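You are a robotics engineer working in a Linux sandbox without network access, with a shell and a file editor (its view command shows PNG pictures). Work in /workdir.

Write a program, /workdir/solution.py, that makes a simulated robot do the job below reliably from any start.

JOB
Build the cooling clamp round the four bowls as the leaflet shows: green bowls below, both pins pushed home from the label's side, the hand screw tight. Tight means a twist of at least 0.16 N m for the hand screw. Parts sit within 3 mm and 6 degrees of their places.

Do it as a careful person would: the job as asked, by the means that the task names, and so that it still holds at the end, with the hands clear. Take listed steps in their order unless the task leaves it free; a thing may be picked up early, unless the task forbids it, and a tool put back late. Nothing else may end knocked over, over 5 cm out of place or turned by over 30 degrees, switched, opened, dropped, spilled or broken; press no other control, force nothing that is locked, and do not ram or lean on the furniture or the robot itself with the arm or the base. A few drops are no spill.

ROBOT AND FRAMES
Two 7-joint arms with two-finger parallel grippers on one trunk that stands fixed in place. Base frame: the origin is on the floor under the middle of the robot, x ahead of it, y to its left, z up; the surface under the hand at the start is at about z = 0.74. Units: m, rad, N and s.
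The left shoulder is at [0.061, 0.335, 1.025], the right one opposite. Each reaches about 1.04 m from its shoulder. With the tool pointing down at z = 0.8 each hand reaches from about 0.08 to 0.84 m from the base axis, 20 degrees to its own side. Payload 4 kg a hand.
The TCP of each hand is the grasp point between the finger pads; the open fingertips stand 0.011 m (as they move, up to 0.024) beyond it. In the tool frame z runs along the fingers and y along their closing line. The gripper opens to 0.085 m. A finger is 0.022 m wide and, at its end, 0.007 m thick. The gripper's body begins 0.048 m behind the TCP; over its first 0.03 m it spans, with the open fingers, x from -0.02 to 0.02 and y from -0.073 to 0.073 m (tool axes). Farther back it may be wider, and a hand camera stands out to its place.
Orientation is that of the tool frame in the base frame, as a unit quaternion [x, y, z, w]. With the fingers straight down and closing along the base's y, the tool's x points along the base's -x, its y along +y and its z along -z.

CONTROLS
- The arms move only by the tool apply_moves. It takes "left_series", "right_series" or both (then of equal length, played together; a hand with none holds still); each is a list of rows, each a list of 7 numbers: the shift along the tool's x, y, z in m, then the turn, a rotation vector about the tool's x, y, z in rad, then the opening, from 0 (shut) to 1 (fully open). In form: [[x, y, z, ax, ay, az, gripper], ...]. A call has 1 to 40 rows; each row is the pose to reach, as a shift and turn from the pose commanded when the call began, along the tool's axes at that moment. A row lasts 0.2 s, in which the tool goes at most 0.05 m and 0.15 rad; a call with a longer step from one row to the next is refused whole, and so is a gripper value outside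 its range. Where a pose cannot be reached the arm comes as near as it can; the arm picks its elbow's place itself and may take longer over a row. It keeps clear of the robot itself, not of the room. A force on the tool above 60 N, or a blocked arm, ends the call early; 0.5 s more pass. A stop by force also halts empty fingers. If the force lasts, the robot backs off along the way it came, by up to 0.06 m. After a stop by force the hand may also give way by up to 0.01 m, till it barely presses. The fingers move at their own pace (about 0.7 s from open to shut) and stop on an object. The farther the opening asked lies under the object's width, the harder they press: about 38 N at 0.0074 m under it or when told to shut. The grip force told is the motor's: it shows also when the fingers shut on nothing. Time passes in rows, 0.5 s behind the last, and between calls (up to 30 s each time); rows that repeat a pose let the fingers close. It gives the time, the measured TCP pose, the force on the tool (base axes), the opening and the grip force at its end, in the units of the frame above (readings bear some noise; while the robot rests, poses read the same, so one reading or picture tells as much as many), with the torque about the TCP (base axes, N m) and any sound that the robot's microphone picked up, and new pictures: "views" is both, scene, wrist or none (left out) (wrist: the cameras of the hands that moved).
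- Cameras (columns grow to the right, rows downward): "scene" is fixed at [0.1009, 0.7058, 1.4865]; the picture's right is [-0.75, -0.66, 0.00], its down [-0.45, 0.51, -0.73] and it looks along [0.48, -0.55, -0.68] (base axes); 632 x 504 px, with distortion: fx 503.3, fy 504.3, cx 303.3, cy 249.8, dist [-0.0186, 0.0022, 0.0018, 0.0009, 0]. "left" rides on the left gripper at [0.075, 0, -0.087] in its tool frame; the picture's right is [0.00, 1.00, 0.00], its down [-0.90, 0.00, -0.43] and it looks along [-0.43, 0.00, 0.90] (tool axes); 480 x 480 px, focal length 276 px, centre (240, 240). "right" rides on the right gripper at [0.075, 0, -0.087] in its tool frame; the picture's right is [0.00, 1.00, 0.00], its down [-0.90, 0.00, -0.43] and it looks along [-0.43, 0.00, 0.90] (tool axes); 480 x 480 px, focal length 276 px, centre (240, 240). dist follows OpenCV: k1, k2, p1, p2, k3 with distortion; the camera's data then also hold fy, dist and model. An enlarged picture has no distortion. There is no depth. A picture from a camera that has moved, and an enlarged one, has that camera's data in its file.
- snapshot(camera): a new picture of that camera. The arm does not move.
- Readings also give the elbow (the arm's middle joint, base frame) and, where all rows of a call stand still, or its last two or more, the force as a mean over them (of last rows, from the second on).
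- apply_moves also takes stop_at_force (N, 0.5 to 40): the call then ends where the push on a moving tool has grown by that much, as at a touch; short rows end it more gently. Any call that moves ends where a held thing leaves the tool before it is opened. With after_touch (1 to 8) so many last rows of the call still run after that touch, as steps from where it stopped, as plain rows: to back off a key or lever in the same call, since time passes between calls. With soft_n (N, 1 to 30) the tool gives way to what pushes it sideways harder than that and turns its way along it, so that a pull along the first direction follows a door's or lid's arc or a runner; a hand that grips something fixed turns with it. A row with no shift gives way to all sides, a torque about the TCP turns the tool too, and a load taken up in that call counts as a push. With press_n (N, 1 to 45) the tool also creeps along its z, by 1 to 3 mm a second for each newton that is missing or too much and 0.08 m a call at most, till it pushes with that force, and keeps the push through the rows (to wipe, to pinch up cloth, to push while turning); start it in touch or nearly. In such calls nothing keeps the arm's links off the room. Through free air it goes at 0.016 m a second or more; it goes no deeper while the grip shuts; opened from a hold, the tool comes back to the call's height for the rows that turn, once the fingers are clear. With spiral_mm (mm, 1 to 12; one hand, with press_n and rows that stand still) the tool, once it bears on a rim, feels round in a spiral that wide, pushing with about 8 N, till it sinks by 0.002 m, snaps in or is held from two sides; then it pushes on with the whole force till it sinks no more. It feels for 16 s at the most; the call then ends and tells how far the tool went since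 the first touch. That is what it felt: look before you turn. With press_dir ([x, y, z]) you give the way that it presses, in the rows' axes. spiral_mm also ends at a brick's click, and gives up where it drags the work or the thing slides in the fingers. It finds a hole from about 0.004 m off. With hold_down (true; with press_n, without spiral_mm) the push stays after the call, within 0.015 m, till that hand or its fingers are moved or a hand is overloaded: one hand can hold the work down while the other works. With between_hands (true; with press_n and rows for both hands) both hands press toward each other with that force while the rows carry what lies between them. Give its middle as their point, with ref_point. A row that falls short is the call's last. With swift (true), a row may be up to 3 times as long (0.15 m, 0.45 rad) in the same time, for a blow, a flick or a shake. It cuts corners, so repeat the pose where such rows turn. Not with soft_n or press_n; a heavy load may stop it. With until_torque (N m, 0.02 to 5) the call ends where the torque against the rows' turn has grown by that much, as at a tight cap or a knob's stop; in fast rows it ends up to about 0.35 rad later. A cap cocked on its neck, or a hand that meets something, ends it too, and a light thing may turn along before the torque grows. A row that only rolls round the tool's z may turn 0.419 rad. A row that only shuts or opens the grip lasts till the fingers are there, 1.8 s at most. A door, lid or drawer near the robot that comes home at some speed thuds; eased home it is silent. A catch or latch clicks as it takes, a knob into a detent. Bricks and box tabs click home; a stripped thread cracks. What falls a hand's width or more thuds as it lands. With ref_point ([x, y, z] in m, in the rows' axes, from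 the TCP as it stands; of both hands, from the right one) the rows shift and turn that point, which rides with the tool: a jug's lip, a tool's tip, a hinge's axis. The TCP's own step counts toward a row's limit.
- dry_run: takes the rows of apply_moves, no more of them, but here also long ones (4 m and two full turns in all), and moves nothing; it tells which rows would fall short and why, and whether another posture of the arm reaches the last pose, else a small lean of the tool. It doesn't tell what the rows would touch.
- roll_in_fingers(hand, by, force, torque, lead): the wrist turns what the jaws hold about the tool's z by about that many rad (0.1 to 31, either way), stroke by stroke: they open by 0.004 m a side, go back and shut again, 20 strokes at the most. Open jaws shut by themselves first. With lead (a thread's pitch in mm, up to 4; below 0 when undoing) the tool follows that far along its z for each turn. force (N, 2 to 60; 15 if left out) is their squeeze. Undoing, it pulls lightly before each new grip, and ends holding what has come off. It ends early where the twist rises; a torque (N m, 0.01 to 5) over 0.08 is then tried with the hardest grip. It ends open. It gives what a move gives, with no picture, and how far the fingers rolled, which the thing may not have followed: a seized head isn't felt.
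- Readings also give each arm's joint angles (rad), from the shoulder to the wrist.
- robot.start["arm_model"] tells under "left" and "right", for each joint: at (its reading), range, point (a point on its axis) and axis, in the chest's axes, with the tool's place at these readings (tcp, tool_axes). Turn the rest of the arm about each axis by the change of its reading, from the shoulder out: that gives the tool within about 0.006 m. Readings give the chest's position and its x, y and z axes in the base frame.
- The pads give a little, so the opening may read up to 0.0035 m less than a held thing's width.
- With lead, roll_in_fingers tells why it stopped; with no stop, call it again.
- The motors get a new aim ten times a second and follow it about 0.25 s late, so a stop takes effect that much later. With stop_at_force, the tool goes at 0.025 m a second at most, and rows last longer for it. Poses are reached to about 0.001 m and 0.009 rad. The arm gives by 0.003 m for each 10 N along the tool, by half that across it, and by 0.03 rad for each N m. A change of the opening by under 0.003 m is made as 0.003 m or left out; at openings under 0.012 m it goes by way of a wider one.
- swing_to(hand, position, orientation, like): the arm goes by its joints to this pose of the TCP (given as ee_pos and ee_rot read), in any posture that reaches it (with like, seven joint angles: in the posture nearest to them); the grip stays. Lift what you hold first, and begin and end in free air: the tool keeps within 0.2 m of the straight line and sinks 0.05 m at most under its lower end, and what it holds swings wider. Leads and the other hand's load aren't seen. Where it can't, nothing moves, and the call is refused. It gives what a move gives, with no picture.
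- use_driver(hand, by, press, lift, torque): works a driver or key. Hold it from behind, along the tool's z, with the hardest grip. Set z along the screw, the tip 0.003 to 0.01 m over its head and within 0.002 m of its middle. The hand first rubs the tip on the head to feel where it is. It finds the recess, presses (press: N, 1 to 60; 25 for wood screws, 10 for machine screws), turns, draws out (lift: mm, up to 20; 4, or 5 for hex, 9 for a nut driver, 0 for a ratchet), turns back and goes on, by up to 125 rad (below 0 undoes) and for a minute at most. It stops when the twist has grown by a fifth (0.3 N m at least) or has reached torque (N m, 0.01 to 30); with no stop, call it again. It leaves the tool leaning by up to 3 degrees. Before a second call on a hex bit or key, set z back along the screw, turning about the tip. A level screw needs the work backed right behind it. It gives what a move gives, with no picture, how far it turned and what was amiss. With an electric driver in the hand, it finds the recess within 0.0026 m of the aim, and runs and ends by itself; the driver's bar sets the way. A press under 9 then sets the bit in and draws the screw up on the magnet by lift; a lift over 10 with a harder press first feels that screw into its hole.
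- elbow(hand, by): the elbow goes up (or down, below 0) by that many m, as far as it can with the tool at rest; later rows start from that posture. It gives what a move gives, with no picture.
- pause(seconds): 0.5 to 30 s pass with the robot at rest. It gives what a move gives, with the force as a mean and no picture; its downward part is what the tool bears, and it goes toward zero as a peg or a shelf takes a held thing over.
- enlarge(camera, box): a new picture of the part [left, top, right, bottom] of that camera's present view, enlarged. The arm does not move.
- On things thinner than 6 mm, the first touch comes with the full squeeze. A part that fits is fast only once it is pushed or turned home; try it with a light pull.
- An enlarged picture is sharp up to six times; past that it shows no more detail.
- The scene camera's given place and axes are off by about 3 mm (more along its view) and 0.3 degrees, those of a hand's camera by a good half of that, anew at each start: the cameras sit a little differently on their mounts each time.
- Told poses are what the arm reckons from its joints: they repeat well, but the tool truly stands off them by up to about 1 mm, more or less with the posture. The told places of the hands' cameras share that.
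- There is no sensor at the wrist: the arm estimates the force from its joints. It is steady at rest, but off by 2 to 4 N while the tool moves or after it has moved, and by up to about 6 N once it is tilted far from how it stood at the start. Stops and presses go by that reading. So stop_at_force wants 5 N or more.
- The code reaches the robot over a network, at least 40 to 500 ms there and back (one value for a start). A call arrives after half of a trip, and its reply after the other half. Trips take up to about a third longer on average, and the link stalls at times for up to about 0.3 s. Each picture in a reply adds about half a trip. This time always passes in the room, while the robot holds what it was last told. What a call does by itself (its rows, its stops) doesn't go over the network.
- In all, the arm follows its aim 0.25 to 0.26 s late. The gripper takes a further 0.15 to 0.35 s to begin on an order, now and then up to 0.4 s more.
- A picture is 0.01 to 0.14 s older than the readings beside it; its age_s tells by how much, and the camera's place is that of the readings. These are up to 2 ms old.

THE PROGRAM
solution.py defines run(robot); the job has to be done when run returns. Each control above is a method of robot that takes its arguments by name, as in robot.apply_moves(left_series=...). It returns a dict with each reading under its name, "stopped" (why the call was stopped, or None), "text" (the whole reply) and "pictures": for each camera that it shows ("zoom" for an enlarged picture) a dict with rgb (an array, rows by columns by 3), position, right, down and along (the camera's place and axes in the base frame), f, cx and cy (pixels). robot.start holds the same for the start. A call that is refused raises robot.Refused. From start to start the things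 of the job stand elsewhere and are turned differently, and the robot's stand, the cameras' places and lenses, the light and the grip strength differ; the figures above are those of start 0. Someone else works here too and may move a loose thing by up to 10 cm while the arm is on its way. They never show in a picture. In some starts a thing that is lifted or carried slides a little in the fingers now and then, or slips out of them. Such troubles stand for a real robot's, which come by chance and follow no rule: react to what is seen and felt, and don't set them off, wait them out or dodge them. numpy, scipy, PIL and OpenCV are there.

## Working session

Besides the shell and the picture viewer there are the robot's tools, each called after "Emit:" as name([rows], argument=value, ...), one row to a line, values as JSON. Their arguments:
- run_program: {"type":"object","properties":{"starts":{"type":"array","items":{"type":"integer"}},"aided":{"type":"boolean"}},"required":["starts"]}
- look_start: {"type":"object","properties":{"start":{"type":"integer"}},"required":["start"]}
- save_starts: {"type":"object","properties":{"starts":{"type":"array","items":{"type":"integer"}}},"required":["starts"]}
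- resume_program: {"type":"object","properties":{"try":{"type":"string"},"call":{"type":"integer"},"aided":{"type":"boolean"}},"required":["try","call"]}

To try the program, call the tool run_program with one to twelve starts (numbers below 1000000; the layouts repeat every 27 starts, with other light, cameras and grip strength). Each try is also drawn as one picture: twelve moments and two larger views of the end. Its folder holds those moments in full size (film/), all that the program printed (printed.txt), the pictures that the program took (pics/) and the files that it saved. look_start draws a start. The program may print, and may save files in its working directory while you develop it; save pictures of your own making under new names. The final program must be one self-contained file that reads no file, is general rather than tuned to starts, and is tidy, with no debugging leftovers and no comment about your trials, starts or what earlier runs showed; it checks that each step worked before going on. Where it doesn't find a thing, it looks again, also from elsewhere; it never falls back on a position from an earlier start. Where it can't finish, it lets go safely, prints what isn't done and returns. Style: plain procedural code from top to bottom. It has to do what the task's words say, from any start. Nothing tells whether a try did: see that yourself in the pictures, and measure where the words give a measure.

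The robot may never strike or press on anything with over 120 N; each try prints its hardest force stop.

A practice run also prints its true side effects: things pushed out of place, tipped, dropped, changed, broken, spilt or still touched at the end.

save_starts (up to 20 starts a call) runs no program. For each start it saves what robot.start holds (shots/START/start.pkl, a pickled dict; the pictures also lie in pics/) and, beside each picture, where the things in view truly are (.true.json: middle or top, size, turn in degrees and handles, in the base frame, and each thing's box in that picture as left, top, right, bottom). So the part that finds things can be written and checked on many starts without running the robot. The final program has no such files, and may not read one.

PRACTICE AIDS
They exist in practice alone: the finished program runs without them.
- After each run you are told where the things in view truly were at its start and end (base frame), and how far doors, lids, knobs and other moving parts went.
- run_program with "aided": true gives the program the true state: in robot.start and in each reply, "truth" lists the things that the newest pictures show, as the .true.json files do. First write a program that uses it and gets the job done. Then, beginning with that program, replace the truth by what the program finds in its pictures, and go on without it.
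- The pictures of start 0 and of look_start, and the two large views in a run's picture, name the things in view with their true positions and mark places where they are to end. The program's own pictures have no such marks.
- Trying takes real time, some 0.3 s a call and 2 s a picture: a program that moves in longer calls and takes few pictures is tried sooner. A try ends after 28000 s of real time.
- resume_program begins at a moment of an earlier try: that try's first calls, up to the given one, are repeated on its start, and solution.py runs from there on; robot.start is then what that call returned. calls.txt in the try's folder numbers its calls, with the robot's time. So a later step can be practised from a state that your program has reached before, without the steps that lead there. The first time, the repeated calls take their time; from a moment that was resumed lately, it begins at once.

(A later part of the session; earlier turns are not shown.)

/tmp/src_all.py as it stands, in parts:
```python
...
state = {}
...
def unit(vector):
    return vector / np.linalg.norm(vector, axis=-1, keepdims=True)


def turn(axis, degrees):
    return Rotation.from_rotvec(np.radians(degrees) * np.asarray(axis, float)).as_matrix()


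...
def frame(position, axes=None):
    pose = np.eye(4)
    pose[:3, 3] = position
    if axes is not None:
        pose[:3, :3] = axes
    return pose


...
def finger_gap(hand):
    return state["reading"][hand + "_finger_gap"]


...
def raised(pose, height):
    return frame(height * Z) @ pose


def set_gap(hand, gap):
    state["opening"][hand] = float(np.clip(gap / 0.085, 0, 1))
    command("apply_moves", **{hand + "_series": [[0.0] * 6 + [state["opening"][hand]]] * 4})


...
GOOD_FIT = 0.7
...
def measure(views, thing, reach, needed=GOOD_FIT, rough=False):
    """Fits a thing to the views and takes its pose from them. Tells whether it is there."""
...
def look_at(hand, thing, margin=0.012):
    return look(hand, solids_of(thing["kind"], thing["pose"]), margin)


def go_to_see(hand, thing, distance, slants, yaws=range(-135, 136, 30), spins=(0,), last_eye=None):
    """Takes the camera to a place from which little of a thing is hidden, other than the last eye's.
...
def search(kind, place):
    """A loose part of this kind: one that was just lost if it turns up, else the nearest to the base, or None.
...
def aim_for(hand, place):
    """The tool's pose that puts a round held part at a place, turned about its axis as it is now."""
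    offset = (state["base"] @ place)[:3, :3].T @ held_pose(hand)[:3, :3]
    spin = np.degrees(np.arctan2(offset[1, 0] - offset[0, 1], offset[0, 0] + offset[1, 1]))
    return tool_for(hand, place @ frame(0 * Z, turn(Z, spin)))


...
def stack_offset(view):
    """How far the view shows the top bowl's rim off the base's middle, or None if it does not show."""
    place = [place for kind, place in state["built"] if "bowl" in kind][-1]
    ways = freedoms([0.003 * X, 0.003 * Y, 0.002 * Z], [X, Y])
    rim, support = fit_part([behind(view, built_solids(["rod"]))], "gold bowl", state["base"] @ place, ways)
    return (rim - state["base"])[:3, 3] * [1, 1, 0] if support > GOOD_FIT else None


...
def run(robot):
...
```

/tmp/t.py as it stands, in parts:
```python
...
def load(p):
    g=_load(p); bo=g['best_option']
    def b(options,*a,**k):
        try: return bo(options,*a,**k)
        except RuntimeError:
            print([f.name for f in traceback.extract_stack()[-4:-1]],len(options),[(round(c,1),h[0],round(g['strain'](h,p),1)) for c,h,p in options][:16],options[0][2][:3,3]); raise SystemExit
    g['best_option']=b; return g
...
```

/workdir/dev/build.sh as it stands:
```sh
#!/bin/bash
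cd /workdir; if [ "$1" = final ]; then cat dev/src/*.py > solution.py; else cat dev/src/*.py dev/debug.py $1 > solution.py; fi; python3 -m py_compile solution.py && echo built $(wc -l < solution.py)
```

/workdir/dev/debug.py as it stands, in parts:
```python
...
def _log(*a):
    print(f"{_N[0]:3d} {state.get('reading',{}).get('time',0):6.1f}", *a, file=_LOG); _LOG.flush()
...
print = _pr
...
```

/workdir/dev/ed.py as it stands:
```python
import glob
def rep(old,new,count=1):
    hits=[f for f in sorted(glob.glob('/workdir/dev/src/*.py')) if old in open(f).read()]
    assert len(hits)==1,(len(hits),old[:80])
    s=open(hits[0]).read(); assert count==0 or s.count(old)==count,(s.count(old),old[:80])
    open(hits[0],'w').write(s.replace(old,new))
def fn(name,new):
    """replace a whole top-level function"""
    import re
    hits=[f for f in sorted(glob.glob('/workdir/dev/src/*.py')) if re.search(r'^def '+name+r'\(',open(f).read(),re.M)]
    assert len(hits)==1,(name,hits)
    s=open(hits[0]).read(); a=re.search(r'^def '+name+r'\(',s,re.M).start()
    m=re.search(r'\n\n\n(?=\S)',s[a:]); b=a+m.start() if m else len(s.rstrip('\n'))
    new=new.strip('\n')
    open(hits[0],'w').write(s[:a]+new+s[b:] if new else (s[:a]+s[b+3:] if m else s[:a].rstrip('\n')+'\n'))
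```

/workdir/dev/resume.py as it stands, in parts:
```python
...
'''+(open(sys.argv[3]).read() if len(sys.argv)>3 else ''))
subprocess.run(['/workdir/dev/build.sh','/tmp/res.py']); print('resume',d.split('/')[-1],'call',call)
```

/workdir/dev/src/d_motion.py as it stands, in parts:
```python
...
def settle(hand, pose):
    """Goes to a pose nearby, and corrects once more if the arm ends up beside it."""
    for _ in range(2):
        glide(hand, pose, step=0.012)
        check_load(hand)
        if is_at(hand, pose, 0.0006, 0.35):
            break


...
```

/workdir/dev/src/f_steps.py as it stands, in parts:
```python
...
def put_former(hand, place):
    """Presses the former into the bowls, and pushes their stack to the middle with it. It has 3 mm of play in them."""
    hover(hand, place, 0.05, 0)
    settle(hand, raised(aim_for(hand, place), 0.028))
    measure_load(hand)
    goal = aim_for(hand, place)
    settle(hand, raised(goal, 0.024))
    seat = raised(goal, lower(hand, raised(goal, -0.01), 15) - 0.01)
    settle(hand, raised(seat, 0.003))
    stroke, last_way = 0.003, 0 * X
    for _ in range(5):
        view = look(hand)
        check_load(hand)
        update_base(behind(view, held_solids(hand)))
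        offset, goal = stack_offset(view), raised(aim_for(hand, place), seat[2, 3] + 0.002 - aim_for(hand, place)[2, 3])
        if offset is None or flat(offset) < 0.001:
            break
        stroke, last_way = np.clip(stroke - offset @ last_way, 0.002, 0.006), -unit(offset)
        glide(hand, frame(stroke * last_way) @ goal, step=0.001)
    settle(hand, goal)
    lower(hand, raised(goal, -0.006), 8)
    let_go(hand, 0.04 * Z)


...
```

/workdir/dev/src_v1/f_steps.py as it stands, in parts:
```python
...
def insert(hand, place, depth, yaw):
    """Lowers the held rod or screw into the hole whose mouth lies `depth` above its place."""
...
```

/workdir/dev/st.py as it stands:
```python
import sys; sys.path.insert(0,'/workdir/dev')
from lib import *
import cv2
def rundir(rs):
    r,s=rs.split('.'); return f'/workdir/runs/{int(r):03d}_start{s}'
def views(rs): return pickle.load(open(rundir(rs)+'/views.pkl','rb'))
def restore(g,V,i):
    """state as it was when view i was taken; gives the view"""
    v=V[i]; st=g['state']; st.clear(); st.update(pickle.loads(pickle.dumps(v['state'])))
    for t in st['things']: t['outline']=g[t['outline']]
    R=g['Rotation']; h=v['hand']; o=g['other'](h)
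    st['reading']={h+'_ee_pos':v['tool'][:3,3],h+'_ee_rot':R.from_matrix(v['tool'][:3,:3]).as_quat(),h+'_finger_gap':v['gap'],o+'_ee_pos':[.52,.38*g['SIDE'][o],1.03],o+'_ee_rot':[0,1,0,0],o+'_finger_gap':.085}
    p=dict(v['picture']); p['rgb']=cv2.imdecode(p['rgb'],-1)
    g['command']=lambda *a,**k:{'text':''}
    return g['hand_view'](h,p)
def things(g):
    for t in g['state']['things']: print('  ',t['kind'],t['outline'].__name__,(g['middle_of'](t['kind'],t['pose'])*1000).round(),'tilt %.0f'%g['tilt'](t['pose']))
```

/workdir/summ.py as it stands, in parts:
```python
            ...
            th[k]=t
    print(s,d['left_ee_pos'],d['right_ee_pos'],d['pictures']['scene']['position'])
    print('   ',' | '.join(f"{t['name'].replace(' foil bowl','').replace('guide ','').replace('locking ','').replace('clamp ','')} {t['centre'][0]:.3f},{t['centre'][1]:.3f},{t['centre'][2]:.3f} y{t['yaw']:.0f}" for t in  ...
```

```bash
cd /workdir; cat > /tmp/t1.py <<'E'
import sys; sys.path.insert(0,'/workdir/dev')
from st import *
g=load(None); st=g['state']
NAME={'rod':'guide rod','pin':'locking pin','screw':'hand screw'}
import time
for rs in sys.argv[1:]:
    V=views(rs); b0=[v for v in V if v['state']['base'] is not None][0]['state']['base']
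    ids=[i for i,v in enumerate(V) if v['who'].startswith('look<take_stock') and v['picture']['f']<280]
    # views with a lost pin, and the start-up view of the base
    lost=[i for i in ids if sum(t['kind']=='pin' for t in V[i]['state']['things'])<2 and len(V[i]['state']['built'])>=10]
    for i,kind in [(ids[1],'rod')]+[(i,'pin') for i in lost[:2]]:
        V[i]['state']['surroundings']=[g['carry'](b0,s) for s in g['SURROUNDINGS']]
        view=restore(g,V,i); t0=time.time(); out=[]
        T=[t['centre'] for t in V[i]['truth'] if t['name']==NAME[kind]]
        for outline,rests in g['resting_ways'](kind):
            for score,pose in g['scan'](g['behind_obstacles'](view),kind,outline,rests):
                th={'kind':kind,'outline':outline,'pose':pose}
                if score>.4 and g['measure']([view],th,.004,.58,True) and not g['already_known'](th):
                    m=g['middle_of'](kind,th['pose']); d=min([np.linalg.norm(m-t) for t in T],default=9)
                    out.append((round(float(score),2),((m-st['base'][:3,3])*1000).round().astype(int).tolist(),'d%.0f'%(d*1000)))
        print(rs,i,kind,out,'truth',[((t-st['base'][:3,3])*1000).round().astype(int).tolist() for t in T] if kind=='pin' else '','%.0fs'%(time.time()-t0))
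E
python3 /tmp/t1.py 20.5 20.6 20.9 20.11 20.13 20.14 20.17 2>&1 | cut -c1-260
```

```text
20.5 10 rod [(0.56, [1, 343, 28], 'd552'), (0.55, [138, 176, 24], 'd355'), (0.55, [246, -55, 21], 'd133'), (0.5, [-40, 248, 27], 'd482'), (0.49, [125, 160, 20], 'd341'), (0.7, [239, -138, 9], 'd64'), (0.69, [98, 428, 11], 'd610'), (0.69, [-60, 179, -3], 'd435'
20.5 122 pin [(0.69, [-49, -74, -7], 'd17'), (0.77, [-50, -76, -4], 'd15'), (0.66, [-28, -239, 34], 'd31'), (0.58, [44, -31, 54], 'd111'), (0.57, [-41, -36, 54], 'd68')] truth [[-41, -83, 5], [-27, -251, 5]] 3s
20.5 123 pin [(0.47, [-51, -72, -7], 'd19'), (0.56, [54, 1, 55], 'd136'), (0.55, [-55, 1, 51], 'd96'), (0.53, [-52, -72, -9], 'd21'), (0.51, [51, -19, 51], 'd121'), (0.5, [25, -71, 61], 'd87')] truth [[-41, -83, 5], [-27, -251, 5]] 3s
20.6 10 rod [(0.58, [-71, 289, 22], 'd534'), (0.54, [248, -58, 24], 'd131'), (0.5, [-67, 315, 31], 'd555'), (0.68, [-48, 190, -2], 'd438'), (0.66, [-57, -7, 13], 'd300'), (0.66, [232, 154, 14], 'd333'), (0.61, [34, 114, 1], 'd331'), (0.6, [234, 142, 11], 'd321
20.6 117 pin [(0.69, [-31, -239, 30], 'd27'), (0.63, [-33, -38, 49], 'd93'), (0.57, [49, -34, 52], 'd91'), (0.48, [-44, -21, 50], 'd111')] truth [[12, -102, 100], [-27, -250, 5]] 3s
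20.6 118 pin [(0.74, [-66, -98, -10], 'd135'), (0.7, [-26, -232, 41], 'd40'), (0.58, [-36, -93, 51], 'd70'), (0.49, [49, -36, 44], 'd94'), (0.44, [-14, -106, 57], 'd51')] truth [[12, -102, 100], [-27, -250, 5]] 3s
20.9 10 rod [(0.54, [146, 175, 18], 'd353'), (0.48, [-67, 336, 25], 'd572'), (0.47, [-70, 303, 26], 'd544'), (0.41, [-14, 356, 28], 'd569'), (0.71, [246, -129, 0], 'd77'), (0.69, [241, 168, -4], 'd348'), (0.69, [-63, 0, 2], 'd308'), (0.64, [-47, 183, -3], 'd43
20.9 117 pin [(0.41, [-11, -100, 10], 'd93'), (0.71, [-29, -239, 34], 'd31'), (0.61, [-42, -28, 55], 'd102'), (0.57, [-32, -41, 56], 'd87'), (0.49, [60, -15, 53], 'd110')] truth [[12, -102, 100], [-26, -251, 5]] 3s
20.9 120 pin [(0.72, [-22, -234, 40], 'd39'), (0.69, [-59, -98, -5], 'd127'), (0.68, [-49, 0, 49], 'd130'), (0.59, [-36, -89, 52], 'd69'), (0.51, [67, 6, 70], 'd125')] truth [[12, -102, 100], [-26, -251, 5]] 3s
20.11 10 rod [(0.49, [145, 171, 28], 'd348'), (0.7, [245, -139, -2], 'd72'), (0.7, [-59, 1, 2], 'd306'), (0.64, [-46, 190, -3], 'd435'), (0.63, [245, 166, -2], 'd346'), (0.61, [34, 117, -1], 'd332'), (0.6, [244, -79, -1], 'd113'), (0.59, [244, -104, 0], 'd93')
20.11 135 pin [(0.69, [-29, -239, 33], 'd30'), (0.65, [-43, -21, 47], 'd113'), (0.45, [78, -10, -3], 'd151'), (0.41, [-9, -55, 46], 'd76')] truth [[16, -101, 100], [-26, -250, 5]] 3s
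20.11 137 pin [(0.69, [-23, -233, 39], 'd37'), (0.59, [-56, -99, -5], 'd128'), (0.57, [64, -13, 9], 'd135'), (0.53, [-32, -93, 54], 'd67'), (0.5, [14, -60, 45], 'd69')] truth [[16, -101, 100], [-26, -250, 5]] 3s
20.13 10 rod [(0.42, [-50, 48, 27], 'd328'), (0.41, [-56, -53, 25], 'd274'), (0.7, [245, 165, -2], 'd346'), (0.69, [244, -143, 0], 'd68'), (0.67, [-49, 188, -6], 'd436'), (0.64, [-57, -8, 12], 'd299'), (0.62, [-155, 441, -2], 'd707'), (0.62, [33, 115, 1], 'd33
20.13 196 pin [(0.49, [-12, -99, 11], 'd91'), (0.7, [-28, -239, 36], 'd33'), (0.54, [-35, -35, 50], 'd94'), (0.47, [-12, -103, 7], 'd96')] truth [[9, -101, 100], [-27, -251, 5]] 3s
20.13 199 pin [(0.72, [-68, -102, -6], 'd131'), (0.68, [-21, -231, 42], 'd43'), (0.68, [-44, -91, 45], 'd78'), (0.51, [61, 5, -10], 'd162')] truth [[9, -101, 100], [-27, -251, 5]] 3s
20.14 10 rod [(0.47, [147, 177, 17], 'd353'), (0.46, [129, 156, 23], 'd336'), (0.41, [-54, -49, 28], 'd275'), (0.7, [-56, -5, 11], 'd299'), (0.67, [245, 160, 1], 'd339'), (0.64, [-45, 190, -2], 'd434'), (0.63, [245, -142, 0], 'd68'), (0.62, [39, 181, -1], 'd38
20.14 157 pin [(0.45, [-12, -97, 12], 'd91'), (0.63, [-29, -238, 34], 'd31'), (0.54, [-51, -14, 49], 'd118'), (0.53, [52, -26, 47], 'd100'), (0.51, [27, -36, 49], 'd84'), (0.47, [-12, -103, 10], 'd94')] truth [[11, -100, 100], [-26, -250, 5]] 3s
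20.14 162 pin [(0.61, [-70, -104, -5], 'd133'), (0.51, [59, 8, -1], 'd156'), (0.5, [57, -24, 55], 'd100')] truth [[11, -100, 100], [-26, -250, 5]] 4s
20.17 11 rod [(0.52, [140, 172, 28], 'd352'), (0.49, [-3, 324, 26], 'd537'), (0.69, [241, 160, -3], 'd341'), (0.68, [-58, 0, 4], 'd306'), (0.66, [245, -142, 1], 'd69'), (0.64, [-48, 187, -5], 'd436'), (0.64, [34, 114, 2], 'd331'), (0.62, [39, 182, -1], 'd390')
20.17 194 pin [(0.47, [-12, -99, 15], 'd87'), (0.7, [-32, -39, 58], 'd86'), (0.69, [-27, -236, 36], 'd34'), (0.56, [47, -34, 45], 'd94'), (0.53, [-38, -87, -6], 'd117'), (0.49, [-9, -96, 35], 'd68'), (0.48, [-43, -21, 50], 'd109')] truth [[11, -101, 100], [-24
20.17 196 pin [(0.79, [-23, -235, 34], 'd33'), (0.61, [-61, -94, -10], 'd131'), (0.53, [-38, -29, 51], 'd100'), (0.5, [-18, -103, 49], 'd58')] truth [[11, -101, 100], [-24, -249, 5]] 3s
```

```bash
cd /workdir; python3 - <<'E'
import glob,re,collections,numpy as np
S=collections.defaultdict(list)
for d in sorted(glob.glob('runs/020_*')):
    for l in open(d+'/log.txt'):
        m=re.search(r'fit (.*?) measure<(take_stock|survey)\S* v \[([\d, ]+)\] sup (\S+).*err \[(.*?)\]',l)
        if m:
            e=np.linalg.norm([float(x) for x in m[5].split()])
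            S[m[1],m[2],len(m[3].split(',')),'true' if e<14 else 'false'].append(float(m[4]))
for k,v in sorted(S.items()): print(k,len(v),np.percentile(v,[0,10,50,90,100]).round(2))
E
```

```text
('former', 'survey', 1, 'true') 2 [0.97 0.97 0.97 0.97 0.97]
('former', 'survey', 2, 'true') 2 [0.95 0.95 0.96 0.96 0.96]
('former', 'take_stock', 1, 'false') 2 [0.05 0.09 0.24 0.4  0.44]
('former', 'take_stock', 1, 'true') 14 [0.97 0.97 1.   1.   1.  ]
('gold bowl', 'survey', 1, 'true') 8 [1. 1. 1. 1. 1.]
('gold bowl', 'survey', 2, 'true') 8 [0.99 0.99 1.   1.   1.  ]
('gold bowl', 'take_stock', 1, 'false') 9 [0.48 0.48 0.58 0.67 0.92]
('gold bowl', 'take_stock', 1, 'true') 57 [0.   0.9  0.99 1.   1.  ]
('green bowl', 'survey', 1, 'true') 4 [0.93 0.93 0.97 1.   1.  ]
('green bowl', 'survey', 2, 'true') 4 [0.96 0.96 0.98 1.   1.  ]
('green bowl', 'take_stock', 1, 'false') 7 [0.6  0.62 0.64 0.66 0.66]
('green bowl', 'take_stock', 1, 'true') 53 [0.   0.85 0.94 1.   1.  ]
('pin', 'survey', 1, 'false') 108 [0.   0.   0.11 0.46 0.76]
('pin', 'survey', 1, 'true') 82 [0.   0.24 0.61 0.98 1.  ]
('pin', 'survey', 2, 'false') 6 [0.39 0.4  0.43 0.63 0.64]
('pin', 'survey', 2, 'true') 46 [0.39 0.67 0.84 0.92 0.97]
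('pin', 'take_stock', 1, 'false') 612 [0.   0.27 0.51 0.72 0.93]
('pin', 'take_stock', 1, 'true') 131 [0.   0.   0.82 1.   1.  ]
('rod', 'survey', 1, 'true') 2 [0.96 0.96 0.96 0.96 0.96]
('rod', 'survey', 2, 'true') 2 [0.73 0.73 0.75 0.77 0.77]
('rod', 'take_stock', 1, 'true') 50 [0.83 0.87 0.91 0.93 0.96]
('screw', 'survey', 1, 'true') 18 [0.26 0.29 0.93 1.   1.  ]
('screw', 'survey', 2, 'true') 14 [0.9  0.92 0.98 0.99 0.99]
('screw', 'take_stock', 1, 'false') 94 [0.2  0.26 0.41 0.57 0.59]
('screw', 'take_stock', 1, 'true') 20 [0.72 0.85 0.9  1.   1.  ]
('yoke', 'survey', 1, 'true') 2 [0.94 0.94 0.94 0.95 0.95]
('yoke', 'survey', 2, 'true') 2 [0.73 0.73 0.74 0.74 0.74]
('yoke', 'take_stock', 1, 'true') 14 [0.99 0.99 1.   1.   1.  ]
```

```bash
cd /workdir; cat > dev/inject.py <<'E'
"""python3 dev/inject.py 'start:step=frac,step=slide;...' : debug build that lets parts fall / fakes slides"""
import sys,pickle,subprocess
plan={}
for item in sys.argv[1].split(';'):
    s,steps=item.split(':'); S=pickle.load(open(f'/workdir/shots/{int(s)}/start.pkl','rb'))
    plan[tuple(round(x,3) for x in S['left_ee_pos'])]=dict(x.split('=') for x in steps.split(','))
open('/tmp/inj.py','w').write(f'''
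_PLAN = {plan!r}
_travel = travel; _glide = glide
def _plan():
    p = state['robot'].start['left_ee_pos']
    return next((v for k, v in _PLAN.items() if np.abs(np.subtract(k, p)).max() < 0.0015), {{}})
def _tr(hand, goal):
    global glide
    what = _plan().pop(_STEP[0], None) if _sys._getframe(1).f_code.co_name == 'hover' else None
    if what and what[0] == 's':
        ang, d = map(float, what[1:].split('/')); L = state['load'][hand]
        L['pose'] = frame(0.012 * Z + d * 0.001 * unit(np.array([0.5, 0, 1.]))) @ frame(0 * Z, turn(Y, ang)) @ frame(-0.012 * Z) @ L['pose']
        _log('INJECT slide', what)
    elif what:
        def g(h, *poses, **o):
            global glide
            glide = _glide; n = max(1, int(len(poses) * float(what)) - 2); _log('INJECT drop', what)
            _glide(h, *poses[:n], **o); state['opening'][h] = min(1, (finger_gap(h) + 0.02) / 0.085)
            _glide(h, *poses[n:n + 4], **o); set_gap(h, 0)
        glide = g
    try: _travel(hand, goal)
    finally: glide = _glide
travel = _tr
''')
subprocess.run(['/workdir/dev/build.sh','/tmp/inj.py'])
E
python3 - <<'E'
import sys; sys.path.insert(0,'/workdir/dev')
from ed import *
rep('''    for _ in range(2):
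        go_to_see(hand, thing, 0.26, (0, 15, 28), last_eye=views[0]["eye"] if views else None)
        views.append(look_at(hand, thing, 0.03))
        if not measure(views, thing, 0.005, GOOD_FIT - 0.1, rough=True):''','''    for needed in (GOOD_FIT - 0.12, GOOD_FIT - 0.04):
        go_to_see(hand, thing, 0.26, (0, 15, 28), last_eye=views[0]["eye"] if views else None)
        views.append(look_at(hand, thing, 0.03))
        if not measure(views, thing, 0.005, needed, rough=True):''')
rep('''        offset, goal = stack_offset(view), raised(aim_for(hand, place), seat[2, 3] + 0.002 - aim_for(hand, place)[2, 3])
''','''        offset, goal = stack_offset(view), aim_for(hand, place)
        goal[2, 3] = seat[2, 3] + 0.002
''')
E
python3 dev/inject.py '1:rod 1=.3,rod 3=.6,rod 4=.85;2:rod 2=.5,pin 1=.5,hand screw=.5;4:bowl 1=.4,bowl 3=.7,former=.4;15:bowl 2=.85,former=.8,yoke=.5;16:yoke=.85,pin 1=.85,pin 2=.4;18:rod 1=s12/5,rod 2=s-8/-6,bowl 2=s10/4,former=s10/3,yoke=s5/2,pin 1=s15/4,pin 2=s-12/-3,hand screw=s12/3'
```

```text
built 1771
```

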